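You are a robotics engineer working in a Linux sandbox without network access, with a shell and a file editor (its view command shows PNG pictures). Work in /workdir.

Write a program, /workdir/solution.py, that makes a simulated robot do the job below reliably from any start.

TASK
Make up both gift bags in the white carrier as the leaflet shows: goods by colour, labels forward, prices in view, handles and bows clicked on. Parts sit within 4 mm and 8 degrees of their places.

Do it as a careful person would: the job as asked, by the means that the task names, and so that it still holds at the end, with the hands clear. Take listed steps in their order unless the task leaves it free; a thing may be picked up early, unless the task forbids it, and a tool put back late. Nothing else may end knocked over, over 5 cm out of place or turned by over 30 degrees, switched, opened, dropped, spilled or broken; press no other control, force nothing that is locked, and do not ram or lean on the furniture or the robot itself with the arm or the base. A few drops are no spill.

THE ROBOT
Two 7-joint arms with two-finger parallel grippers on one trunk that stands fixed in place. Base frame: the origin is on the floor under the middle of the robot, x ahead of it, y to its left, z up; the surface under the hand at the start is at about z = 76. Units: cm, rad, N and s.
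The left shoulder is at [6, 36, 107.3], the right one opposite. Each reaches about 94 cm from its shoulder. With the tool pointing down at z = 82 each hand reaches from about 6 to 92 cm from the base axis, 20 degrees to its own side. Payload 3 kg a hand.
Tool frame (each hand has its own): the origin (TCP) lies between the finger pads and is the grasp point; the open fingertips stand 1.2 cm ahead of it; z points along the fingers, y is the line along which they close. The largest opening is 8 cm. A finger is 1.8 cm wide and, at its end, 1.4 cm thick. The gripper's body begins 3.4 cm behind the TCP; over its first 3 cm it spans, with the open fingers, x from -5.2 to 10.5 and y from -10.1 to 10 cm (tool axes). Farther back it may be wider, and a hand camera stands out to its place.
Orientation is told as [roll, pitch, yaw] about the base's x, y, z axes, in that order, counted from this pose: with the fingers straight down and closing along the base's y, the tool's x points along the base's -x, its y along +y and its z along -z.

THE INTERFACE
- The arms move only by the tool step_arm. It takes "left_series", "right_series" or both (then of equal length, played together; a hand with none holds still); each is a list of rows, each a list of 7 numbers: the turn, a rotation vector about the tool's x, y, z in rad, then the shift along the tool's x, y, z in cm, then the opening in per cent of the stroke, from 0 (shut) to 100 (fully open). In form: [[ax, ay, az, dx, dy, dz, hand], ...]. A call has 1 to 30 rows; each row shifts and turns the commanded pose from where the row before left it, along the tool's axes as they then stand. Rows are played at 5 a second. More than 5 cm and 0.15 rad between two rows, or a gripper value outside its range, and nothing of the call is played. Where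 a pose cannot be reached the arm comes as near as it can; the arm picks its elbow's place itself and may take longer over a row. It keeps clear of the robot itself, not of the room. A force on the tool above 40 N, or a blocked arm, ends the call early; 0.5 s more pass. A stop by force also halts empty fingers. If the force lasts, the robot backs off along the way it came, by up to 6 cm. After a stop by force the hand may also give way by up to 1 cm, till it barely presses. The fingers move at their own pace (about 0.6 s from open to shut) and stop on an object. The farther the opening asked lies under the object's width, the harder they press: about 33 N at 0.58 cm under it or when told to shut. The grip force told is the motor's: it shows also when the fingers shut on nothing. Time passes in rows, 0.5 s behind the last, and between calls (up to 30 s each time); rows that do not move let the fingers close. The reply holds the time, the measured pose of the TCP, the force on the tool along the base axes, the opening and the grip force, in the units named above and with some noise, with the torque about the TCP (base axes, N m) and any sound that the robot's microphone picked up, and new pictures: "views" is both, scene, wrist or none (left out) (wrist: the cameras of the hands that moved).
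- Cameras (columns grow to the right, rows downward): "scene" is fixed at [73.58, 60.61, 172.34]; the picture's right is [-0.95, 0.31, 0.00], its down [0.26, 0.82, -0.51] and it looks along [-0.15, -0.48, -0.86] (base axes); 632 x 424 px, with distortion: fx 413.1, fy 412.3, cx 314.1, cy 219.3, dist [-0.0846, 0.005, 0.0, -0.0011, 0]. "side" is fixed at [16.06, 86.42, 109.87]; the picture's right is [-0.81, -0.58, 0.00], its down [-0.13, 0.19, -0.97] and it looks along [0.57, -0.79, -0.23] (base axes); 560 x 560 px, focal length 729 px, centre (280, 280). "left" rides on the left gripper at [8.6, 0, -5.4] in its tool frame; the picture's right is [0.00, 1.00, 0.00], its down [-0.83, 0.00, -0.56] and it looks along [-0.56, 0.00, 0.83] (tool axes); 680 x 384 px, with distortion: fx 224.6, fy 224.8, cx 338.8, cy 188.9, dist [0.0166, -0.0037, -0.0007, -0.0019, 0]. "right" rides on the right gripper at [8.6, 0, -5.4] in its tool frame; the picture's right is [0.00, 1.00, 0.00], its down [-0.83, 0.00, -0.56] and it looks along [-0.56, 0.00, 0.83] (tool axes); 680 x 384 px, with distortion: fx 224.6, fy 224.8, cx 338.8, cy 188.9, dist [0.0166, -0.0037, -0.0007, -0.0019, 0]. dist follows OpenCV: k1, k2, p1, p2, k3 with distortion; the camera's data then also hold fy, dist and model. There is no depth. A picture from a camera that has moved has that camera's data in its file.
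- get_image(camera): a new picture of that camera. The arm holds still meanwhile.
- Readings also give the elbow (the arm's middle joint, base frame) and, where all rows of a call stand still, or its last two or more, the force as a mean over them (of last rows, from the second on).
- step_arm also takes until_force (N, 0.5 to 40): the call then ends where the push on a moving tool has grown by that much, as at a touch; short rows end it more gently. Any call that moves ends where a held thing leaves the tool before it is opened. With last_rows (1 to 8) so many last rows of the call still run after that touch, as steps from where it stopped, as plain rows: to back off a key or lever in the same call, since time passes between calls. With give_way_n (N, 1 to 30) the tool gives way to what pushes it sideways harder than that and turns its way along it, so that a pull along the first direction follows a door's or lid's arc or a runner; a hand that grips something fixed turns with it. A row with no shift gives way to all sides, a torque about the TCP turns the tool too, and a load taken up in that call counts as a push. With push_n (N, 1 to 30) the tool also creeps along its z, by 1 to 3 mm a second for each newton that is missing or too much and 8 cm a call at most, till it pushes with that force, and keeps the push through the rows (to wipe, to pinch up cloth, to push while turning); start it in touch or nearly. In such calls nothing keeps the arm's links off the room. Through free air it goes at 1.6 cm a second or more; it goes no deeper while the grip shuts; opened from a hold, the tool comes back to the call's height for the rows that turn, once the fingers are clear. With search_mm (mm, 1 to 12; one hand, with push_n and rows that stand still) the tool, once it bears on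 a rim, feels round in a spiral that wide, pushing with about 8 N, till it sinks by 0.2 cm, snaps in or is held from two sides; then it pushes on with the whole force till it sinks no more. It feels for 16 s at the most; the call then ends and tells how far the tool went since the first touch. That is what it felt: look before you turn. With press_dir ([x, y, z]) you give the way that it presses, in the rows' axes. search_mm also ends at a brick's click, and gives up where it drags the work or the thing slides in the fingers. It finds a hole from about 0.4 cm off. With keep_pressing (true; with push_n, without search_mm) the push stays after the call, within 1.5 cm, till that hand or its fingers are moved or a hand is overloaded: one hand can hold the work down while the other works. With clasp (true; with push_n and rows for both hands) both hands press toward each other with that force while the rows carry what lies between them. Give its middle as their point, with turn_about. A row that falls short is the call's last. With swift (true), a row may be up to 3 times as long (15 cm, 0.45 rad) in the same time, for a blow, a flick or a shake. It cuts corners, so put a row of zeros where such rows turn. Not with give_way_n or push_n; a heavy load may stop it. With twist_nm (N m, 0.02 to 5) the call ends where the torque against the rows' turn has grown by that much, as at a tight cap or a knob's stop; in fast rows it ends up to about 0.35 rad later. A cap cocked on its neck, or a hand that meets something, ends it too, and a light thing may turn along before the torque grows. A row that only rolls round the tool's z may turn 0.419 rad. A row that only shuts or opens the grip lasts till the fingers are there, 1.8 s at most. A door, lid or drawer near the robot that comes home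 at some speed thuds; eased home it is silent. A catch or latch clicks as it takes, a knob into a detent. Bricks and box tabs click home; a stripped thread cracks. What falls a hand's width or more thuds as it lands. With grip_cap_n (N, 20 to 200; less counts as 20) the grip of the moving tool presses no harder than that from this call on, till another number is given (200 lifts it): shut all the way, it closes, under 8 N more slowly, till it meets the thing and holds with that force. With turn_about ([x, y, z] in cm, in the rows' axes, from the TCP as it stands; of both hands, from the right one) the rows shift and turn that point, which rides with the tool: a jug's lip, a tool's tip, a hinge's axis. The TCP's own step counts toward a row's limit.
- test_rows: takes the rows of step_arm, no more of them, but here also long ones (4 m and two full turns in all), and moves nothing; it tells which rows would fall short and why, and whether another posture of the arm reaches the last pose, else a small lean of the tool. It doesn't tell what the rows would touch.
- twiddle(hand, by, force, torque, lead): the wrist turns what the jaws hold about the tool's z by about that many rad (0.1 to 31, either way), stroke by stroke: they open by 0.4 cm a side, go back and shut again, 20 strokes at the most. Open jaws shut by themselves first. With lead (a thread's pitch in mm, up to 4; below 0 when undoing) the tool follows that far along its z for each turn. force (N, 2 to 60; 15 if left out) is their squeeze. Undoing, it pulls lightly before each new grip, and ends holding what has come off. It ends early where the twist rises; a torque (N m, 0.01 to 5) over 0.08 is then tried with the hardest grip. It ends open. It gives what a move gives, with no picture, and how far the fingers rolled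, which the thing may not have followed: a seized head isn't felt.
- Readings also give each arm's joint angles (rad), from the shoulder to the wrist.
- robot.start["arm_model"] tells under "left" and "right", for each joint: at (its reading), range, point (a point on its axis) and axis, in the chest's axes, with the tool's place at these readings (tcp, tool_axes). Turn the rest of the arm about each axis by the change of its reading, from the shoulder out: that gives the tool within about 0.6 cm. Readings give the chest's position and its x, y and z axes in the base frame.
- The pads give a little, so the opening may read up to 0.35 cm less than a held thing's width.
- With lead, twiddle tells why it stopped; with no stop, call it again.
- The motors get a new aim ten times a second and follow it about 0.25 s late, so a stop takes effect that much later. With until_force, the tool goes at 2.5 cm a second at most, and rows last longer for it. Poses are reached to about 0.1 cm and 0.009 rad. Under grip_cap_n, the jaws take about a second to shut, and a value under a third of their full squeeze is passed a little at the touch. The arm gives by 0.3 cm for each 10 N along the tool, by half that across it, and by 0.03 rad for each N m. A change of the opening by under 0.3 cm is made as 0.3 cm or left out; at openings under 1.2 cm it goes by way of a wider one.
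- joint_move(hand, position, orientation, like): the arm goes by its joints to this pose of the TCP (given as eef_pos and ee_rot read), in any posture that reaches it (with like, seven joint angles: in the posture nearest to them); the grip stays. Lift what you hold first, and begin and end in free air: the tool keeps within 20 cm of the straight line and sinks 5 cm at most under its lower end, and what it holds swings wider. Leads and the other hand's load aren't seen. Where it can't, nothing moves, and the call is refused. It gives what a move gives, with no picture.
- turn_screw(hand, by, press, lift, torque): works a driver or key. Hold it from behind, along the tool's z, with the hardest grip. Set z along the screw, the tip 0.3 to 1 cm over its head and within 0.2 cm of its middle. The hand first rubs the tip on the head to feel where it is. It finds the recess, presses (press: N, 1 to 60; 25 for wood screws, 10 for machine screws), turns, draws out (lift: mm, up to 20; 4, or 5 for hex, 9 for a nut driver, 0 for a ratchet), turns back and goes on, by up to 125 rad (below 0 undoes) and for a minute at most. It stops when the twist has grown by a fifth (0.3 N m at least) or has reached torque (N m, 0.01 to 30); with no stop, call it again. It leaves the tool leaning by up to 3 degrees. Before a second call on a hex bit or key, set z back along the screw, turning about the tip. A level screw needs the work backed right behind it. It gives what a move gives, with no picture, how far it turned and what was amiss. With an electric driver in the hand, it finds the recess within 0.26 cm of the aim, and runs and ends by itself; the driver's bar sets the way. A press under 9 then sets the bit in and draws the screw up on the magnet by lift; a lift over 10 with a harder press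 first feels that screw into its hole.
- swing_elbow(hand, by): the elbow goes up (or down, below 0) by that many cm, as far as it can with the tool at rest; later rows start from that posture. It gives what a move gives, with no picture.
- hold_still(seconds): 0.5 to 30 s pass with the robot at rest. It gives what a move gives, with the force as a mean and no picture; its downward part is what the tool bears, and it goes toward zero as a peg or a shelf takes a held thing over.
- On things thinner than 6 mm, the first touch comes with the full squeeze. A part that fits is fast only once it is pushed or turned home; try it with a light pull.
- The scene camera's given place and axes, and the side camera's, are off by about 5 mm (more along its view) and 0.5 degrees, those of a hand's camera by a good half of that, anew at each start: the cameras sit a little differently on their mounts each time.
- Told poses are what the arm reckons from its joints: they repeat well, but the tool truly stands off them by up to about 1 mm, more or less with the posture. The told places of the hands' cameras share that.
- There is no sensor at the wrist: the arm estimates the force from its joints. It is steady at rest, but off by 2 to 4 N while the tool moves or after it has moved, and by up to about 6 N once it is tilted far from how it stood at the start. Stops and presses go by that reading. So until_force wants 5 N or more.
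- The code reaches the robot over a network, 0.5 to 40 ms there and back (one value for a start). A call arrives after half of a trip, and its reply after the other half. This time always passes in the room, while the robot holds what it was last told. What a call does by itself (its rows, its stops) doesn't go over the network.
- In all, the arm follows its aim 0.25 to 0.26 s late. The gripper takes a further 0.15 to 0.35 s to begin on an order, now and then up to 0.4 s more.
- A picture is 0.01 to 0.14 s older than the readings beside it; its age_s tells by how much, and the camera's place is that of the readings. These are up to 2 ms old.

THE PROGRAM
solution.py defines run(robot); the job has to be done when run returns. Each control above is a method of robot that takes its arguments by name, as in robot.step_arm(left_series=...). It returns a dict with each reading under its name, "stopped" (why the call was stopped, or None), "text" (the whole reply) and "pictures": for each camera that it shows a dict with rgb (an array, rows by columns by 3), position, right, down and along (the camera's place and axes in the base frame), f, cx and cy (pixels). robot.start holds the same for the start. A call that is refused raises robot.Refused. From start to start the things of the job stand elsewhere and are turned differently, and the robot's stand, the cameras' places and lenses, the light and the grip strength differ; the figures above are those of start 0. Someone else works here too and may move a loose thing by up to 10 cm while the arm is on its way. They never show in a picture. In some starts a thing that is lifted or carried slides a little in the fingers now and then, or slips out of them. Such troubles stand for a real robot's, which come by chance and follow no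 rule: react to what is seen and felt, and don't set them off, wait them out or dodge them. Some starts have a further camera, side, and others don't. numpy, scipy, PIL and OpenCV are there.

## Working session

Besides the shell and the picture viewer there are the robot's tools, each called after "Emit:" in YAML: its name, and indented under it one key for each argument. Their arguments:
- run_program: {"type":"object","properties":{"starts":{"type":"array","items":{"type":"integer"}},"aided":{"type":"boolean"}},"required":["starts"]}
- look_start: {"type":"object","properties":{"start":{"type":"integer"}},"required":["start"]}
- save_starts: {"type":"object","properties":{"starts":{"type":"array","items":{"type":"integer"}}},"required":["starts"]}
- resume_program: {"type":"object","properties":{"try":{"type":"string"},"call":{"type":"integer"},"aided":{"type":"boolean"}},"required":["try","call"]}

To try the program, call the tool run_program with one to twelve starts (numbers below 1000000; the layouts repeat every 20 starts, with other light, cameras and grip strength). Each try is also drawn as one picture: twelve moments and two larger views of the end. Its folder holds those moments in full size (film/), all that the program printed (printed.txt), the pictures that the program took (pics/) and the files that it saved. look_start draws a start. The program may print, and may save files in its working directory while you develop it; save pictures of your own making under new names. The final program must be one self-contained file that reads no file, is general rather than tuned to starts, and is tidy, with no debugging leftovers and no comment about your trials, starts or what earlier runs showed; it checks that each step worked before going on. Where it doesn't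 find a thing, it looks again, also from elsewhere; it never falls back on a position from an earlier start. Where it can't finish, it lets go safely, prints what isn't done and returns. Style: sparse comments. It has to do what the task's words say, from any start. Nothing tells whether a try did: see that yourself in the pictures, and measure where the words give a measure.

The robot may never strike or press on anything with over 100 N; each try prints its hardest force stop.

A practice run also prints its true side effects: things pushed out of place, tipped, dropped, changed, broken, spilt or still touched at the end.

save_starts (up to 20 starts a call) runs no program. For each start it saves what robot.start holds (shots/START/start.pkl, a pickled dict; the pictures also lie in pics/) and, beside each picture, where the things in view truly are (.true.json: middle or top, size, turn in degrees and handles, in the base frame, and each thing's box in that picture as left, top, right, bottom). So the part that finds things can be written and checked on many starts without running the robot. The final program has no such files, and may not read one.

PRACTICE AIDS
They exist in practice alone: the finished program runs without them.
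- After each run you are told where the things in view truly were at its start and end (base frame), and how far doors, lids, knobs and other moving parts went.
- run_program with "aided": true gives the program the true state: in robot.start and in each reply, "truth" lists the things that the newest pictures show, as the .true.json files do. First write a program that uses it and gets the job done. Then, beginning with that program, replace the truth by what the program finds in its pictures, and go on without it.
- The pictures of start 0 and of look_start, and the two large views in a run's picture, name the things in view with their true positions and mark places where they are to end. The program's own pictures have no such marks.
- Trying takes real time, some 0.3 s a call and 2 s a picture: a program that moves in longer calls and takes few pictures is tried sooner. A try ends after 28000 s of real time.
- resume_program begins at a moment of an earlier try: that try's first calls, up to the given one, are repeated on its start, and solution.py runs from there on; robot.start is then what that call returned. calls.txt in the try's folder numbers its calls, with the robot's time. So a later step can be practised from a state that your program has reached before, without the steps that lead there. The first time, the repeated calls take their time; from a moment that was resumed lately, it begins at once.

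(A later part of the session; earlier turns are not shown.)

```bash
cd /workdir && cat src/k_work.py src/m_main.py
```

```text
# ---------------------------------------------------------------- handling the parts

# How high above its seat a part meets the rim that it has to pass.
ENTRY = {"tote": 1.45, "flag": 2.5, "pouf": 2.5, "gel": 9.05, "mist": 9.05, "handle": 2.55, "bow": 1.2}
CLICKING = ("handle", "bow")
SETBACKS = 4


class Astray(Trouble):
    """A thing is not where it was thought to be."""

    def __init__(self, thing, what):
        super().__init__(f"the {thing.name} {what}")
        self.thing = thing


def grips(arm, grasp):
    least = 0.3 if grasp.use == SHIFTS else 0.45 * grasp.width - 0.03
    return least < arm.width < grasp.width + 0.8


def sidesteps(kind):
    """The small changes of place to try in turn for a part that sticks; the first and the last are none."""
    along, across = ([frame(s * 0.17 * axis) for s in (1, -1)] for axis in (EX, EY))
    about = [turn(EZ, s * (1.3 if kind in ("tote", "handle") else 4)) for s in (1, -1)]
    return [np.eye(4), *across, *(about if kind == "bow" else along), *(across if kind == "bow" else about), np.eye(4)]


class Job:
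    def __init__(self, rig):
        self.rig, self.shunned, self.redone, self.trusted, self.inspected = rig, [], [], None, None

    def measure(self, views, *things, spreads=None):
        return measure(things, views, self.rig.known(*things), spreads)

    def expect(self, views, *things, spreads=None):
        """Measures things that must be there. One that was just found anew, or shows dimly in a hand, is trusted once."""
        trusted, self.trusted = self.trusted, None
        for thing in self.measure(views, *things, spreads=spreads):
            if thing is not trusted:
                self.trusted = thing if thing.holder and thing.clarity > 0.75 else None
                raise Astray(thing, "is not where it was")

    def look(self, thing, points, count, distance, views=()):
        """More pictures of a thing, by the nearer free hand if it can take them."""
        rig, found = self.rig, []
        for arm in sorted(rig.arms, key=lambda arm: -arm.side * thing.middle[1]):
            if len(found) < max(2, count - 1) and not arm.load:
                if not arm.other.load:
                    rig.clear(arm)
                found += glances(rig, arm, points, [thing], count - len(found), distance, from_above, [*views, *found])
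        return [*views, *found]

    def seek(self, thing):
        """Looks for a thing round where it was last; if it has gone from there, all over the table."""
        rig, line = self.rig, [thing]
        if thing.pose is None:
            found = find(thing, circuit(rig, 2), rig.known(), fallen=True)
        else:
            while line[0].host:
                line.insert(0, line[0].host)
            for arm in rig.arms:
                if not arm.load:
                    rig.park(arm)
            with rig.wary([lathe([(13, 0), (13, thing.shape.high[2])], BULK, 12)], shift(*thing.middle[:2], TABLE)):
                before, views = line[0].pose, self.look(line[0], ring(*thing.middle[:2], TABLE + 4, 7, 12), 5, 26)
            found = not any(t.adrift or self.measure(views, t) for t in line) and within(line[0], before, 1.5, 180)
            found = found or audit(rig, views + circuit(rig), thing)
            if thing.host and not within(thing, thing.host.pose @ thing.seat, 0.8, 8):
                thing.placed = False
        if not found:
            thing.lodge(None)
            thing.pose, thing.adrift = None, False
            raise Trouble(f"the {thing.name} was not found")
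        self.trusted = thing

    def inspect(self, part):
        """Finds a part's pose anew from close by, for those that can lie in ways that look alike from afar."""
        before, views = part.pose, self.look(part, dots(part), 5, 2.4 * part.shape.radius)
        others = self.rig.known(part)
        lead = refined(part, before, views, others, spread_for(part, before)).score - SURE[part.kind] - 0.05
        if not find(part, views, others, max(lead, 0)) or not within(part, before, 4, 181):
            part.put(before)
            self.expect(views, part)
        self.inspected = part.pose

    def take(self, arm, part, grasp):
        """Shuts the hand on a part that it stands off from."""
        rig, goal = self.rig, part.pose @ grasp.frame
        for away, speed, force in ((STANDOFF - 1.5, 6, None), (1.5, 2.5, 7), (0, 1.5, 6)):
            # The force reading is rough, so a touch counts only if it comes twice.
            target = goal @ shift(0, 0, -away)
            if all(apart(arm.pose, target)[0] > 0.4 and rig.creep(arm, target, speed, until_force=force) for _ in range(2)):
                break
        if apart(arm.pose, goal)[0] < 0.4:
            rig.set_jaws(arm, 0)
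            if grips(arm, grasp):
                part.lodge(None)
                arm.load, arm.grasp, part.holder = part, grasp, arm
                part.put(part.pose)
                part.squash(arm.width / grasp.width)
                return
        self.shunned.append((arm, grasp))
        rig.set_jaws(arm, grasp.opening)
        rig.slide(arm, goal @ shift(0, 0, -STANDOFF), 6)
        raise Astray(part, "could not be taken")

    def let_go(self, arm):
        arm.disown()
        self.rig.set_jaws(arm, arm.grasp.opening)
        self.rig.slide(arm, arm.aim @ shift(0, 0, -STANDOFF), 6)

    def still_held(self, arm):
        part = arm.load
        if part and not grips(arm, arm.grasp):
            part.adrift = True
            self.let_go(arm)
            raise Astray(part, "slipped out of the hand")

    def stand_off(self, arm, part, grasp):
        arm.opening = grasp.opening
        if not self.rig.reach(arm, part.pose @ grasp.frame @ shift(0, 0, -STANDOFF)):
            self.shunned.append((arm, grasp))
            raise Trouble(f"no free way for the {arm.name} hand")

    def fetch(self, part, step):
        rig, arm, lift = self.rig, step.arm, lift_of(part)
        rig.clear(arm)
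        self.stand_off(arm, part, step.grasp)
        self.expect([rig.shoot(arm)], part, spreads=[GLANCED])
        part.origin = part.pose
        self.take(arm, part, step.grasp)
        rig.must(rig.slide(arm, moved(arm.aim, (0, 0, lift)), 5))
        self.still_held(arm)

    def carry(self, part, pose):
        arm = part.holder
        self.rig.clear(arm)
        self.rig.must(not self.rig.reach(arm, pose @ inv(arm.grip)) and f"no free way for the {part.name}")
        self.still_held(arm)

    def watch(self, part, host=None, drop=0):
        """Measures a held part by pictures from both hands; tells whether it is held much as was thought."""
        rig, arm, before = self.rig, part.holder, part.pose
        things, count, wish = [part, host] if host else [part], 2, from_aside
        points = np.vstack([dots(part)] + [dots(t, t.shape.high[2] - 3) for t in things[1:]])
        subjects, aiming = things, host and part.kind == "bow"
        if aiming:
            points, subjects, count = apply(part.pose, ring(0, 0, 0.6, 1.2, 16)), [host], 3
            wish = lambda ways: 2 * from_aside(ways) + 1.5 * (ways @ host.pose[:3, 1]) ** 2
        elif part.kind in BOTTLES:
            wish = lambda ways: from_aside(ways) + 1.2 * ways @ part.pose[:3, 1]
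        sweep = [Thing("hand", None, moved(arm.pose, (0, 0, -f * drop)), PALM) for f in (0.5, 1)]
        views = [rig.shoot(arm)]
        views += glances(rig, arm.other, points, subjects, count, 17, wish, views, sweep)
        self.still_held(arm)
        if not part.faced:
            self.measure(views, part)
            orient(part, views, rig.known(part))
        self.expect(views, *things)
        if aiming:
            sharpen(part, host, views, rig.known(*things))
        return within(part, before, 1.5, 10)

    def rest(self, part, pose, careful=True):
        rig, arm, lift = self.rig, part.holder, LIFT[part.kind]
        self.carry(part, moved(pose, (0, 0, lift)))
        careful = careful and standing(pose)
        if careful and not self.watch(part, drop=lift):
            return
        any(rig.creep(arm, moved(pose, (0, 0, height)) @ inv(arm.grip), speed, until_force=6)
            for height, speed in ((lift - 0.5, 2.5), (1, 2.5), (-1, 1)))
        self.let_go(arm)
        part.put(moved(pose, (part.pose - pose)[:3, 3] * (1, 1, 0)))
        if careful:
            self.expect([rig.shoot(a) for a in rig.arms], part)

    def hand_over(self, part, step):
        rig, giver, taker = self.rig, part.holder, part.holder.other
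        self.carry(part, step.pose)
        if self.watch(part) and passable(giver.grasp._replace(frame=inv(giver.grip)), step.taken):
            self.stand_off(taker, part, step.taken)
            self.still_held(giver)
            self.expect([rig.shoot(a) for a in rig.arms], part, spreads=[GLANCED])
            self.take(taker, part, step.taken)
            self.let_go(giver)
            self.still_held(taker)

    def lower(self, part, goal):
        """Lets a part down over the goal till it touches; returns how high above the goal that is."""
        rig, arm, entry = self.rig, part.holder, ENTRY[part.kind]
        height = lambda: part.pose[2, 3] - goal[2, 3]
        for level, speed in ((height(), 2.5), (entry + 1.2, 2.5), (entry + 0.3, 1.5), (entry - 0.8, 1), (0.7, 2.5), (-1, 1)):
            if level < height() + 0.3 and rig.creep(arm, moved(goal, (0, 0, level)) @ inv(arm.grip), speed, until_force=6):
                break
        self.still_held(arm)
        return height()

    def press(self, part, clicks):
        """Presses a part home, harder each time; tells whether it has clicked or else withstands a light pull."""
        rig, arm = self.rig, part.holder
        for force in (13, 21, 31):
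            if rig.clicks == clicks:
                rig.slide(arm, moved(arm.aim, (0, 0, -0.4 - force / 12)), 0.8, until_force=force)
        if rig.clicks > clicks:
            return True
        home, loads = arm.pose, []
        for height in (0.1, 1):
            rig.slide(arm, moved(home, (0, 0, height)), 1, still=3)
            loads.append(arm.force[2])
        rig.slide(arm, home, 1, until_force=12)
        return loads[1] < min(loads[0], 0) - 3.5

    def insert(self, part, goal):
        """Lets a lined-up part down into its seat, and presses it home if it is to click; tells whether it went."""
        rig, arm, clicks, least = self.rig, part.holder, self.rig.clicks, np.inf
        for sidestep in sidesteps(part.kind):
            if np.isfinite(least):
                rig.must(rig.slide(arm, moved(arm.aim, (0, 0, 0.8)), 2.5))
            height = self.lower(part, goal @ sidestep)
            if height < 0.45 or rig.clicks > clicks:
                break
            if height < least - 0.12:
                least, goal = height, goal @ sidestep
        if part.kind in CLICKING:
            return rig.clicks > clicks or -0.7 < height < 0.95 and self.press(part, clicks)
        return -0.7 < height < 0.45

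    def seat(self, part, host, seat):
        rig, arm, hover, before = self.rig, part.holder, HOVER[part.kind], host.pose
        self.carry(part, moved(host.pose @ seat, (0, 0, hover)))
        steady = self.watch(part, host, hover)
        host.put(levelled(host.pose))
        if not within(host, before, 0.7, 5):
            host.put(before)
            raise Astray(host, "has moved")
        if steady and not part.faced:
            part.put(part.pose @ turn(EZ, 120 if part.kind == "mist" else 180))
        elif steady:
            goal = host.pose @ seat
            rig.must(rig.creep(arm, moved(goal, (0, 0, hover)) @ inv(arm.grip)))
            if not self.insert(part, goal):
                rig.slide(arm, moved(arm.aim, (0, 0, hover - part.pose[2, 3] + goal[2, 3])), 4)
                raise Trouble(f"the {part.name} did not go in")
            self.let_go(arm)
            if not self.verify(part, host, seat, part.kind in CLICKING):
                raise Astray(part, "is not in its seat")

    def dropped_in(self, part, host, seat, clicked):
        """Looks whether a part that slipped out over its seat has dropped into it."""
        goal = host.pose @ seat
        if np.linalg.norm((part.pose - goal)[:2, 3]) > 1.5:
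            return False
        part.put(goal)
        if part.kind in BOTTLES:
            orient(part, self.look(part, dots(part), 4, 20), self.rig.known(part))
        part.adrift = not self.verify(part, host, seat, clicked)
        if part.adrift or part.kind in CLICKING and not clicked:
            part.lodge(*(None, None) if part.adrift else (host, seat))
        return not part.adrift

    def verify(self, part, host, seat, fast):
        """Tells whether a part is in its seat. If it isn't fast there, and sits askew, it is to be set anew."""
        part.lodge(host, seat)
        views, left, stood = [self.rig.shoot(a) for a in self.rig.arms], part.pose, host.pose
        for closer in (False, True):
            if closer:
                host.put(stood)
                part.put(left)
                views = self.look(part, dots(part, part.shape.middle[2]), 3, 17, views)
            lost = part in self.measure(views, part, host, spreads=(RELEASED, None))
            host.put(levelled(host.pose))
            part.placed = fast or not lost and within(part, host.pose @ seat, 0.3 if part.kind == "pouf" else 0.7, 6)
            if part.placed:
                return True
        part.placed = part in self.redone and not lost
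        self.redone.append(part)
        return not lost

    def advance(self, part, host, seat):
        """Plans a part's way anew, and does the first step of it."""
        vague = part.kind == "bow" or not part.faced or not standing(part.pose)
        if vague and not (part.holder or part.host) and part.pose is not self.inspected:
            self.inspect(part)
        step = plan(self.rig, part, host and host.pose @ seat, self.shunned)
        if step is None:
            raise Astray(part, "cannot be handled as it is")
        if not part.holder:
            self.fetch(part, step)
        elif step.action == "rest":
            self.rest(part, step.pose)
        elif step.action == "pass":
            self.hand_over(part, step)
        else:
            self.seat(part, host, seat)

    def install(self, part, host=None, seat=None):
        """Works a part into its seat or, with no host, onto its foot."""
        self.shunned, astray, setbacks, clicks = [], part if part.pose is None or part.adrift else None, 0, self.rig.clicks
        for _ in range(25):
            try:
                if part.holder and setbacks:
                    self.rig.play(part.holder, [], 3)
                    self.still_held(part.holder)
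                if astray is part and host and part.adrift and self.dropped_in(part, host, seat, self.rig.clicks > clicks):
                    astray = None
                if astray and not astray.holder:
                    self.seek(astray)
                astray = None
                if part.placed if host else not part.holder and standing(part.pose):
                    return
                if host and host.kind != "carrier" and not host.placed:
                    break
                self.advance(part, host, seat)
            except Trouble as trouble:
                print(trouble)
                astray, setbacks = getattr(trouble, "thing", None), setbacks + 1
                if part.pose is None or host and host.pose is None or setbacks > SETBACKS:
                    break
        if part.holder:
            self.put_down(part)

    def put_down(self, part):
        """Frees the hand: at a bare place, or where the part came from, or else on whatever lies below."""
        rig, arm, step = self.rig, part.holder, plan(self.rig, part, None)
        with suppress(Trouble):
            self.rest(part, step.pose if step else part.origin, careful=False)
        if arm.load:
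            rig.slide(arm, moved(arm.aim, (0, 0, TABLE - dots(part)[:, 2].min() - 1)), 2.5, until_force=6)
            self.let_go(arm)
        part.adrift = True


# ---------------------------------------------------------------- the job

Task = namedtuple("Task", "stage parts host seat")


def tasks(rig, named):
    """What the leaflet shows, in its order: for each seat the parts that will do, and the thing that it is in."""
    left, right = colours_shown(named["leaflet"], rig.overview)
    found = [Task(1, [named[f"{colour} tote"]], named["carrier"], pocket)
             for colour, pocket in ((right, POCKETS[1]), (left, POCKETS[0]))]
    order = [(2, kind, colour) for colour in (right, left) for kind in ("flag", "pouf")]
    order += [(stage, kind, colour) for stage, kind in ((3, "gel"), (3, "mist"), (4, "handle"), (5, "bow"))
              for colour in (left, right)]
    for stage, kind, colour in order:
        parts = [t for t in rig.things if t.kind == kind and t.colour in (None, colour)]
        found.append(Task(stage, parts, named[f"{colour} {'handle' if kind == 'bow' else 'tote'}"], SEAT[kind]))
    return found


def is_done(task):
    return any(part.host is task.host and part.placed for part in task.parts)


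def is_ready(task):
    return task.host.pose is not None and (task.host.placed or task.stage == 1)


def handiest(rig, task):
    def cost(part):
        step = part.pose is not None and plan(rig, part, task.host.pose @ task.seat)
        return step.cost if step else np.inf
    free = [part for part in task.parts if part.host is task.host] or [part for part in task.parts if not part.placed]
    return min(free, key=cost) if len(free) > 1 else free[0]


def work(rig, todo):
    job, tries = Job(rig), np.zeros(len(todo))
    # A lying bottle is stood up first, while the bags are not yet in the way.
    for bottle in rig.known():
        if bottle.kind in BOTTLES and not standing(bottle.pose):
            job.install(bottle)
    while True:
        due = [i for i, task in enumerate(todo) if tries[i] < 2 and is_ready(task) and not is_done(task)]
        if not due:
            return
        i = min(due, key=lambda i: (todo[i].stage, tries[i]))
        tries[i] += 1
        job.install(handiest(rig, todo[i]), todo[i].host, todo[i].seat)


def run(robot):
    rig, todo = Rig(robot), []
    try:
        take_stock(rig)
        named = {t.name: t for t in rig.things}
        rig.must(named["leaflet"].pose is None and "the leaflet was not found")
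        todo = tasks(rig, named)
        work(rig, todo)
    except Trouble as trouble:
        print(trouble)
    for arm in rig.arms:
        with suppress(Trouble):
            rig.clear(arm)
    undone = [f"{task.parts[0].name} onto {task.host.name}" for task in todo if not is_done(task)]
    print("Both bags are made up." if todo and not undone else "Not done: " + (", ".join(undone) or "both bags"))
```

```bash
cd /workdir && cat src/a_geom.py src/h_plan.py
```

```text
import base64
import itertools
import zlib
from collections import namedtuple
from contextlib import contextmanager, suppress
from functools import lru_cache

import cv2
import numpy as np
from scipy.ndimage import map_coordinates
from scipy.optimize import least_squares
from scipy.sparse.csgraph import dijkstra
from scipy.spatial import ConvexHull, cKDTree
from scipy.spatial.transform import Rotation

HANDS = ("left", "right")
COLOURS = ("purple", "orange")
TABLE = 76.0
EX, EY, EZ = np.eye(3)


# ---------------------------------------------------------------- frames

def frame(p=(0, 0, 0), R=None):
    T = np.eye(4)
    T[:3, 3] = p
    if R is not None:
        T[:3, :3] = R
    return T


def shift(x=0.0, y=0.0, z=0.0):
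    return frame((x, y, z))


def spin(vector):
    return cv2.Rodrigues(np.asarray(vector, float))[0]


def turn(axis, degrees):
    return frame(R=spin(np.asarray(axis, float) * np.radians(degrees)))


def twist(x):
    return frame(x[:3], spin(x[3:]))


def inv(T):
    return frame(-T[:3, :3].T @ T[:3, 3], T[:3, :3].T)


def apply(T, points):
    return np.asarray(points, float) @ T[:3, :3].T + T[:3, 3]


def moved(T, by):
    return frame(T[:3, 3] + by, T[:3, :3])


def rotvec(R):
    return Rotation.from_matrix(R[..., :3, :3]).as_rotvec()


def apart(A, B):
    """Distance (cm) and angle (degrees) between two frames."""
    return np.linalg.norm(A[:3, 3] - B[:3, 3]), np.degrees(np.linalg.norm(rotvec(inv(A) @ B)))


def unit(v):
    v = np.asarray(v, float)
    return v / np.maximum(np.linalg.norm(v, axis=-1, keepdims=True), 1e-9)


def heading(v):
    return np.degrees(np.arctan2(v[1], v[0]))


def upright(x, y, z, yaw):
    return shift(x, y, z) @ turn(EZ, yaw)


DOWN = turn(EY, 180)


# ---------------------------------------------------------------- arm kinematics

SHOULDER = {"left": np.array([6.0, 36.0, 107.3]), "right": np.array([6.0, -36.0, 107.3])}
JOINT_SIGN = {"left": np.array([-1.0, 1, -1, 1, -1, 1, -1]), "right": np.ones(7)}
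JOINT_LOW = np.array([-2.862, -1.728, -2.862, 0.47, -2.862, -0.576, -3.648])
JOINT_HIGH = np.array([2.862, 1.728, 2.862, 3.037, 2.862, 3.124, 2.077])
LINKS = np.array([[0, 0, 0], [0, 0, 0], [8.25, 0, 31.6], [-8.25, 0, 38.4], [0, 0, 0], [-8.8, 0, 20.7], [0, 0, 0]])
LEVER = 30.0


def chain(hand, q):
    """Tool frames, joint points and joint axes for a batch of postures."""
    n = len(q)
    R, p = np.tile(np.eye(3), (n, 1, 1)), np.tile(SHOULDER[hand], (n, 1))
    points, axes = np.empty((n, 7, 3)), np.empty((n, 7, 3))
    a = q * JOINT_SIGN[hand]
    cos, sin = np.cos(a)[..., None], np.sin(a)[..., None]
    for j in range(7):
        k, u, v = (1, 2, 0) if j % 2 else (2, 0, 1)
        points[:, j], axes[:, j] = p, R[:, :, k] * JOINT_SIGN[hand][j]
        R[:, :, u], R[:, :, v] = (cos[:, j] * R[:, :, u] + sin[:, j] * R[:, :, v],
                                  cos[:, j] * R[:, :, v] - sin[:, j] * R[:, :, u])
        p = p + R @ LINKS[j]
    T = np.tile(np.eye(4), (n, 1, 1))
    T[:, :3, :3], T[:, :3, 3] = R, p
    return T, points, axes


def solve_arm(hand, goals, q, rounds, margin=0.02):
    """Damped least squares from postures q; returns the postures and which goals they meet."""
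    q = np.array(q, float)
    low, high = JOINT_LOW + margin, JOINT_HIGH - margin
    for i in range(rounds + 1):
        T, points, axes = chain(hand, q)
        error = np.hstack([(goals[:, :3, 3] - T[:, :3, 3]) / LEVER,
                           rotvec(goals[:, :3, :3] @ T[:, :3, :3].transpose(0, 2, 1))])
        size = np.linalg.norm(error, axis=1)
        if i == rounds or (i > 1 and size.max() < 1e-3):
            break
        J = np.concatenate([np.cross(axes, T[:, None, :3, 3] - points) / LEVER, axes], 2).transpose(0, 2, 1)
        wish = (np.clip(low + 0.4 - q, 0, None) - np.clip(q - high + 0.4, 0, None)) * 0.3
        wish[:, 2] -= 0.05 * q[:, 2]
        wish *= i < rounds - 3
        back = J.transpose(0, 2, 1) @ np.linalg.inv(J @ J.transpose(0, 2, 1) + 2e-3 * np.eye(6))
        step = wish + (back @ (error - (J @ wish[..., None])[..., 0])[..., None])[..., 0]
        q = np.clip(q + step / np.maximum(1, np.abs(step).max(1, keepdims=True) / 0.4), low, high)
    return q, size < 4e-3


def postures(hand, goals, margin=0.02):
    """Elbow-up postures for a batch of tool frames, and which of them are within reach."""
    goals = np.asarray(goals)
    side = JOINT_SIGN[hand][0]
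    offset = goals[:, :3, 3] - 20.7 * goals[:, :3, 2] - SHOULDER[hand]
    q = np.tile([0.0, 0.35, 0.0, 1.7, 0.0, 1.1, 0.0], (len(goals), 1))
    q[:, 0] = np.arctan2(offset[:, 1], offset[:, 0]) * side
    change = Rotation.from_matrix(chain(hand, q)[0][:, :3, :3].transpose(0, 2, 1) @ goals[:, :3, :3]).as_quat()
    roll = 2 * np.arctan2(change[:, 2], change[:, 3]) * side
    q[:, 6] = np.clip((roll + 0.785 + np.pi) % (2 * np.pi) - np.pi - 0.785, JOINT_LOW[6], JOINT_HIGH[6])
    return solve_arm(hand, goals, q, 40, margin)


# ---------------------------------------------------------------- ways to hold each part

# What a grasp is good for: to seat the part, to carry it and hand it over, or only to lay it elsewhere.
SEATS, CARRIES, SHIFTS = range(3)
# The tool's frame in the part's, the width held, the opening to come with, a cost and the use.
Grasp = namedtuple("Grasp", "frame width opening cost use")
STANDOFF = 6.0
BOTTLES = ("gel", "mist")


def pinches(centre, closing, approach, tilts, width, opening, cost=0.0, use=SEATS, back=0.0):
    """Both ways round, and tilted about the line along which the fingers close."""
    found = []
    for tilt, side in itertools.product(tilts, (1, -1)):
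        y, z = side * unit(closing), spin(unit(closing) * np.radians(tilt)) @ unit(approach)
        T = frame(np.array(centre) - back * z, np.array([np.cross(y, z), y, z]).T)
        found.append(Grasp(T, width, opening, cost + (tilt / 50) ** 2, use))
    return found


def fan(limit, step=15):
    return np.arange(-limit, limit + 1, step)


def cap_pinches(height, width):
    return [g for a in range(0, 180, 15) for g in pinches((0, 0, height), turn(EZ, a)[:3, 0], -EZ, fan(60), width, width + 2.2)]


def nips(skin, centre):
    """Pinches on a flat part from either face, wherever two of its edges lie about parallel."""
    found = []
    for angle, side, lean, tilt in itertools.product(range(0, 180, 12), (90, -90), fan(15), fan(30)):
        R = (turn(EY, angle) @ turn(EX, side + lean) @ turn(EY, tilt))[:3, :3]
        local = (skin - centre) @ R
        for aside, back in itertools.product(np.arange(-4.2, 4.3, 0.7), (0.2, 0.8)):
            tcp = aside * turn(EY, angle)[:3, 0] @ R - back * EZ
            beyond = np.maximum(np.abs(local[:, 0] - tcp[0]) - 0.9, local[:, 2] - tcp[2] - 1.2)
            inner, outer = local[beyond < -0.3, 1], local[beyond < 0.3, 1]
            if len(inner) > 20 and 1.5 < np.ptp(outer) < min(np.ptp(inner) + 0.55, 7.05):
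                tcp[1] = (outer.min() + outer.max()) / 2
                cost = 2 * (np.ptp(outer) - np.ptp(inner)) + back / 2 + abs(aside) / 6 + (lean / 25) ** 2 + (tilt / 50) ** 2
                found += [Grasp(frame(centre + R @ tcp, R) @ turn(EZ, flip), np.ptp(inner), min(8, np.ptp(outer) + 1.2), cost, SHIFTS)
                          for flip in (0, 180)]
    return found


@lru_cache(None)
def grasps(kind):
    found, shape = [], SHAPES[kind]
    if kind == "tote":
        for s in (-1, 1):
            for y, z in ((-2.2, 8.6), (2.2, 8.6), (2.2, 7.2)):
                found += pinches((s * 6.3, y, z), EX, -EZ, fan(45), 0.3, 2.2, z - 6.9)
        for y, z in ((-5.2, 8.6), (5.2, 8.6), (5.2, 7.2)):
            found += pinches((0, y, z), EY, -EZ, fan(45), 0.3, 2.2, z - 7.2)
    elif kind == "flag":
        for z in (7.4, 8.2):
            found += pinches((0, 0, z), EX, -EZ, fan(60, 7.5), 4.2, 6.0, 1.5 * (z - 7.4))
            found += pinches((0, 0, z), EY, -EZ, fan(90), 0.2, 2.0, 1.5 * (z - 7.4))
        found += pinches((0, 0, 3.8), EY, EZ, (-90, -60, 60, 90), 0.2, 2.0, use=CARRIES)
    elif kind == "pouf":
        for z in (5.7, 6.1, 6.9):
            found += pinches((0, 0, z), EY, -EZ, fan(45), 3.8, 5.4, 2 * (z - 5.7), back=0.9)
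        for roll, side, back in itertools.product(fan(24, 12), (EY, -EY), (0.2, 0.9)):
            found += pinches((0, 0, 4.5), turn(EY, roll)[:3, 0], side, fan(60, 10), 7, 8, 1 + back + abs(roll) / 15, CARRIES, back)
        for roll, lean, back in itertools.product(range(0, 360, 20), (0, -22, 22), (1.6, 2.8)):
            T = shift(0, 0, 4.5) @ turn(EY, roll) @ shift(0, 0, -back) @ turn(EX, lean)
            found += pinches(T[:3, 3], T[:3, 1], T[:3, 2], [0], 4, 5.4 + abs(lean) / 20, back + abs(lean) / 15, CARRIES)
    elif kind == "gel":
        found += cap_pinches(15.4, 3.6)
        for s, z in itertools.product((-1, 1), (6, 8, 10)):
            found += pinches((0, 0, z), EX, (0, s, -0.27), fan(30), 6.6, 8, 1, CARRIES, 0.4)
    elif kind == "mist":
        found += cap_pinches(16.9, 3.1)
        for a, z, (use, back) in itertools.product(fan(35, 5), (5.5, 7.5, 9.5), ((CARRIES, 0.5), (SHIFTS, 1.1), (SHIFTS, 1.6))):
            across, toward = turn(EZ, a)[:3, :2].T
            found += pinches((0, 0, z), across, -toward, fan(30), 4.5, 5.9, back + abs(z - 7.5) / 4 + abs(a) / 50, use, back)
    elif kind == "handle":
        found += pinches((0, 0, 16.1), EY, -EZ, fan(60, 7.5), 0.5, 2.4, back=-0.3)
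        for s in (-1, 1):
            found += pinches((s * 5.78, 0, 14.78), EY, (-s, 0, -1), fan(45), 0.5, 2.4, 0.2, CARRIES)
            found += pinches((s * 7.1, 0, 10), EY, -s * EX, fan(45), 0.5, 2.4, 0.5, CARRIES)
            for (centre, closing), back in itertools.product((((0, 0, 16.1), EZ), ((7.1, 0, 10), EX), ((-7.1, 0, 10), EX)), (0, 1)):
                found += pinches(centre, closing, s * EY, fan(45 * (1 - back)), 0.5, 2.4, 0.5 + 2 * back, CARRIES, back)
    elif kind == "bow":
        found += pinches((0, 0, 4.6), EY, -EZ, fan(90), 3.8, 5.4, back=0.9)
        for s in (-1, 1):
            found += pinches((s * 2.2, 0, 4), EY, -s * EX, fan(30), 3.0, 5.4, 0.5, CARRIES, 0.3)
            for back in (0, 0.5, 1.0):
                found += pinches((0, 0, 0.15), EX, (0, s, 0.4), fan(40, 10), 1.8, 3.2, 0.3 + back, CARRIES, back)
        found += nips(np.vstack([solid.skin(0.15) for solid in (*shape.solids[:3], RIBBON.solids[0])]), np.array([0, 0, 4.0]))
    return [g for g in found if fingers(round(g.opening, 1)).clearance(g.frame, shape.skin) > 0.1
            and PALM.clearance(g.frame, shape.skin) > 0.15]


def holds(options, pose, rise, space, slack=0.0):
    """For each grasp, the cost to one arm of holding the part at this pose and lifting it; infinite if it can't."""
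    hand, cost = space.arm.name, np.full(len(options), np.inf)
    tools = pose @ np.array([g.frame for g in options]).reshape(-1, 4, 4)
    index = np.nonzero((np.linalg.norm(tools[:, :3, 3] - 20.7 * tools[:, :3, 2] - SHOULDER[hand], axis=1) < 81)
                       & (tools[:, 2, 2] < 0.3))[0]
    if not len(index):
        return cost
    tools, margin = tools[index], 0.08 - 0.06 * slack
    solved = [postures(hand, T, margin) for T in (shift(0, 0, rise) @ tools, tools @ shift(0, 0, -STANDOFF))]
    solved.append(solve_arm(hand, tools, solved[1][0], 12, margin))
    ok = np.all([met & (space.arm_room(q) > 0.5 - slack) for q, met in solved], 0)
    least = np.max([strain(q) for q, _ in solved], 0) + [options[i].cost for i in index]
    rough = 0
    for n in np.nonzero(ok)[0][np.argsort(least[ok])]:
        grasp, T = options[index[n]], tools[n]
        if grasp.use == SHIFTS and rough > 20:
            continue
        ways = [T @ shift(0, 0, -d) for d in (0, 3, STANDOFF)] + [moved(T, (0, 0, f * rise)) for f in (0.5, 1)]
        tips = space.least(fingers(round(grasp.opening, 1)), [T @ shift(0, 0, -d) for d in (0, 2, 4)], 0.12 - 0.3 * slack)
        palm = tips and space.least(PALM, ways, 0.5 - 0.4 * slack)
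        if palm:
            cost[index[n]] = least[n] + 0.15 / (tips + 0.12) + 0.8 / (palm + 0.5)
            rough += grasp.use == SHIFTS
    return cost


def passable(given, taken):
    """Whether one hand can come to a grasp, and the other leave its own, without the two touching."""
    if SHIFTS in (given.use, taken.use) or given.frame[:3, 2] @ taken.frame[:3, 2] > 0.3 or apart(given.frame, taken.frame)[0] < 2:
        return False
    for fixed, moving in ((given, taken), (taken, given)):
        tips, palm = (apply(fixed.frame, s.skin) for s in (fingers(round(fixed.width, 1)), PALM))
        for T in (moving.frame, moving.frame @ shift(0, 0, -2), moving.frame @ shift(0, 0, -STANDOFF)):
            if PALM.clearance(T, np.vstack([tips, palm])) < 1 or fingers(moving.opening).clearance(T, palm) < 1 or \
                    min(fingers(round(w, 1)).clearance(T, tips) for w in (moving.opening, moving.width)) < 0.45:
                return False
    return True


# ---------------------------------------------------------------- planning a part's way to its seat

# Where each part sits in its host; how high it is lifted from the table, and how high above its seat it is lined up.
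SEAT = {"flag": shift(4.42, -4.4, 4.5), "pouf": shift(-1.9, -2.68, 4.5), "gel": shift(-2.62, 2.6, 0.45),
        "mist": shift(3.66, 2.6, 0.45), "handle": shift(0, 0, 6.6), "bow": shift(0, 0, 15.2)}
POCKETS = shift(-8.75, 0, 0.95), shift(8.75, 0, 0.95)
LIFT = {"tote": 3, "flag": 3, "pouf": 3.5, "gel": 2.5, "mist": 2.5, "handle": 5.5, "bow": 3}
HOVER = {"tote": 4.2, "flag": 6.2, "pouf": 6.4, "gel": 12, "mist": 12, "handle": 9.3, "bow": 3.8}
# How far each part may be tipped forward to stay put on the table.
AT_REST = {"tote": (0,), "pouf": (0, 85, -85), "gel": (0, 90, -90), "mist": (0, 90), "bow": (82, -82)}

# What to do next with a part held so: "seat" it, "rest" it at a pose, or "pass" it at a pose to the other hand's grasp.
Step = namedtuple("Step", "cost arm grasp action pose taken", defaults=(None, None))


def lift_of(part):
    return (HOVER if part.host else LIFT)[part.kind]


def cheapest(costs, count):
    return [i for i in np.argsort(costs)[:count] if np.isfinite(costs[i])]


class Plan:
    """The cheapest way to bring a part to its goal: directly, by way of the table, or from hand to hand.

    With no goal, the part is only to be put down, upright if it can stand.
    """

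    def __init__(self, rig, part, goal, shunned, slack):
        self.rig, self.part, self.goal, self.slack, self.options = rig, part, goal, slack, list(grasps(part.kind))
        self.spaces, self.count = [rig.space(arm, part, alone=True) for arm in rig.arms], len(self.options)
        self.fits = lru_cache(None)(lambda i, j: passable(self.options[i], self.options[j]))
        if part.holder:
            self.options.append(part.holder.grasp._replace(frame=inv(part.holder.grip)))
        self.uses = np.array([[g.use for g in self.options]] * 2)
        self.penalty = np.array([[2.0 * sum(a is arm and g is grasp for a, g in shunned) for grasp in self.options] for arm in rig.arms])
        if part.holder:
            self.penalty[1 - rig.arms.index(part.holder), -1] = np.inf
            self.now = np.where(np.arange(len(self.options)) == self.count, self.penalty, np.inf)
        else:
            fit_for = np.where(self.uses == SEATS, part.pose[2, 2] > 0.7, not standing(part.pose)) | (part.kind not in BOTTLES)
            self.now = self.holds(part.pose, lift_of(part), fit_for) + self.penalty
        seating = (self.uses == SEATS) & np.isfinite(self.penalty)
        self.last = np.where(seating, 0, np.inf) if goal is None else self.holds(goal, HOVER[part.kind], seating)

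    def holds(self, pose, rise, wanted):
        cost = np.full(wanted.shape, np.inf)
        for row, space, wish in zip(cost, self.spaces, wanted):
            index = np.nonzero(wish)[0]
            for slack, index in ((self.slack, index[index < self.count]), (1, index[index >= self.count])):
                row[index] = holds([self.options[i] for i in index], pose, rise, space, slack)
        return cost

    def step(self, costs, extra, *action):
        k, i = np.unravel_index(costs.argmin(), costs.shape)
        return Step(costs[k, i] + extra, self.rig.arms[k], self.options[i], *action)

    def best(self):
        step = self.step(self.now + self.last, np.inf if self.goal is None else 0, "seat")
        self.last[:, self.count:] = np.inf
        if np.isinf(step.cost) or step.cost > 6 and not self.part.holder:
            if self.goal is not None and self.part.kind in ("flag", "pouf", "handle", "bow"):
                step = min([step, *self.passes()], key=lambda s: s.cost)
            if step.cost > 12 or step.action == "seat":
                step = min([step, *self.rests()], key=lambda s: s.cost)
        return step if np.isfinite(step.cost) else None

    def onward(self):
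        """What is left to do, for each grasp by which the part might be picked up lying."""
        cost = np.full(self.last.shape, np.inf)
        for k, i in np.argwhere(self.uses[:, :self.count] == CARRIES):
            erects = self.part.kind == "pouf" and self.options[i].frame[2, 2] < -0.6
            if erects or self.part.kind in BOTTLES or self.goal is None:
                cost[k, i] = 6
            else:
                cost[k, i] = next((3 + self.last[1 - k, j] for j in cheapest(self.last[1 - k], 8) if self.fits(i, j)), np.inf)
        return cost

    def rests(self):
        kind, steps = self.part.kind, []
        for tip in AT_REST.get(kind, ()) if np.isfinite(self.now).any() else ():
            onward, leeway = self.onward() if tip else self.last, shift(0, 0, 0.6 * (kind == "bow"))
            for poses in free_places(self.rig, self.part, tip, self.spaces[0], 0 if self.goal is not None else self.part.middle[1]):
                for pose in poses:
                    put = self.now + self.holds(leeway @ pose, LIFT[kind], np.isfinite(self.now))
                    if np.isfinite(put).any():
                        after = (self.holds(pose, LIFT[kind], np.isfinite(onward)) + onward).min()
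                        steps.append(self.step(put, 3 + after, "rest", pose))
                if any(s.cost < self.now.min() + onward.min() + 8 for s in steps):
                    return steps
        return steps

    def passes(self):
        options, ways, now = self.options, [], np.where(self.uses == SHIFTS, np.inf, self.now)
        first, last = ([cheapest(row, 14) for row in costs] for costs in (now, self.last + self.penalty))
        for k in (0, 1):
            ways += [(now[k, i] + self.last[1 - k, j] + self.penalty[1 - k, j] + 3, k, i, j) for i in first[k] for j in last[1 - k]]
            ways += [(now[k, i] + self.last[k, j] + options[m].cost + self.penalty[1 - k, m] + 7, k, i, m, j)
                     for i in first[k] for j in last[k] for m in np.nonzero(self.uses[k, :self.count] != SHIFTS)[0]]
        meet = lru_cache(None)(lambda k, i, j: self.meeting(k, options[i], options[j]))
        for cost, k, *chain in sorted(ways):
            pairs = list(zip(chain, chain[1:]))
            if all(self.fits(*pair) for pair in pairs) and all(meet((k + n) % 2, *pair) is not None for n, pair in enumerate(pairs)):
                return [Step(cost, self.rig.arms[k], options[chain[0]], "pass", meet(k, *pairs[0]), options[chain[1]])]
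            if meet.cache_info().currsize > 25:
                break
        return []

    def meeting(self, k, given, taken):
        """A pose of the part in free air at which both arms hold it with ease."""
        turns = Rotation.random(500, random_state=1).as_matrix()
        ways = turns @ np.array([given.frame[:3, 2], taken.frame[:3, 2]])[::1 - 2 * k].T
        turns = turns[np.argsort(ways[:, 1, 0] - ways[:, 1, 1] + 0.6 * ways[:, 2].sum(1) - 0.6 * ways[:, 0].sum(1))[:90]]
        middle = (given.frame[:3, 3] + taken.frame[:3, 3]) / 2
        for place in ((self.rig.brink + 6, 0, 101), (self.rig.brink + 6, 0, 108), (52, 0, 108)):
            poses = np.array([frame(place - R @ middle, R) for R in turns])
            cost, balls = np.zeros(len(poses)), []
            sides = ((self.spaces[k], given), (self.spaces[1 - k], taken))
            for space, grasp in sides:
                (q, ok), (away, also) = (postures(space.arm.name, poses @ grasp.frame @ shift(0, 0, -d), 0.08) for d in (0, STANDOFF))
                cost += np.where(ok & also & (space.arm_room(q) > 2), np.maximum(strain(q), strain(away)), np.inf)
                balls.append(links(space.arm.name, q)[1])
            cost[np.linalg.norm(balls[0][:, :, None] - balls[1][:, None], axis=3).min((1, 2)) < 2 * Space.BALL + 6] = np.inf
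            for i in cheapest(cost, None):
                if all(space.hand_room(poses[i] @ grasp.frame @ shift(0, 0, -d), grasp.opening) > 2
                       for space, grasp in sides for d in (0, STANDOFF)) and self.spaces[0].room(poses[i], self.part.shape) > 2:
                    return poses[i]
        return None


def plan(rig, part, goal, shunned=()):
    """The next step for a part, with less and less room to spare if there is no other way; or None."""
    return next(filter(None, (Plan(rig, part, goal, shunned, slack).best() for slack in (0, 0.6, 1))), None)


def ground(rig, points):
    """The height of the bare cloth or board at points of the table top; nan where there is neither."""
    bare, seen = np.zeros((2, len(points)))
    for view in rig.overview:
        shown = view.shows(points) & (unit(view.pose[:3, 3] - points)[:, 2] > 0.8)
        bare, seen = bare + shown * (sample(view.pale, view.project(points)[:, None])[:, 0] > 0.6), seen + shown
    heights = np.where(bare > 0.6 * seen, TABLE, np.nan)
    for stand in rig.known():
        if stand.kind in ("tray", "board"):
            heights[(np.abs(apply(inv(stand.pose), points)[:, :2]) < stand.shape.high[:2]).all(1)] = TABLE + 0.8
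    return heights


def free_places(rig, part, tip, space, side):
    """For a few places with room for a part that is tipped so, the handiest first: the poses it can have there."""
    shape, corner = SHAPES[part.kind], np.array([36, -66, TABLE])
    tipped = turn(EX, tip) @ frame(-shape.middle)
    tipped = shift(0, 0, -apply(tipped, shape.corners)[:, 2].min()) @ tipped
    heights = ground(rig, corner + np.c_[np.argwhere(np.ones((60, 133))), np.zeros(60 * 133)]).reshape(60, 133)
    places = np.array([(x, y, TABLE) for x in np.arange(50, 80, 2.0) for y in np.arange(-50, 51, 2.0)])
    room = space.tree.query(places + (0, 0, 4.5))[0]
    cost = np.abs(places[:, 1] - side) / 10 + np.abs(places[:, 0] - 62) / 10 + 3 / np.clip(room - 3.5, 0.1, 6)
    foot, done = apply(tipped, shape.skin[::5]) * (1, 1, 0), []
    foot += 1.5 * unit(foot)
    for place in places[np.argsort(cost)]:
        if len(done) < 6 and all(np.linalg.norm(place - other) > 8 for other in done):
            poses = []
            for yaw in range(-180, 180, 30):
                under = heights[tuple(np.round(apply(upright(*place, yaw), foot) - corner).astype(int).T[:2])]
                if np.ptp(under) == 0 and space.room(upright(*place[:2], under[0] + 1.2, yaw) @ tipped, shape) > 1:
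                    poses.append(upright(*place[:2], under[0], yaw) @ tipped)
            if len(poses) > (1 if shape.radius > 9 else 3):
                done.append(place)
                yield poses
```

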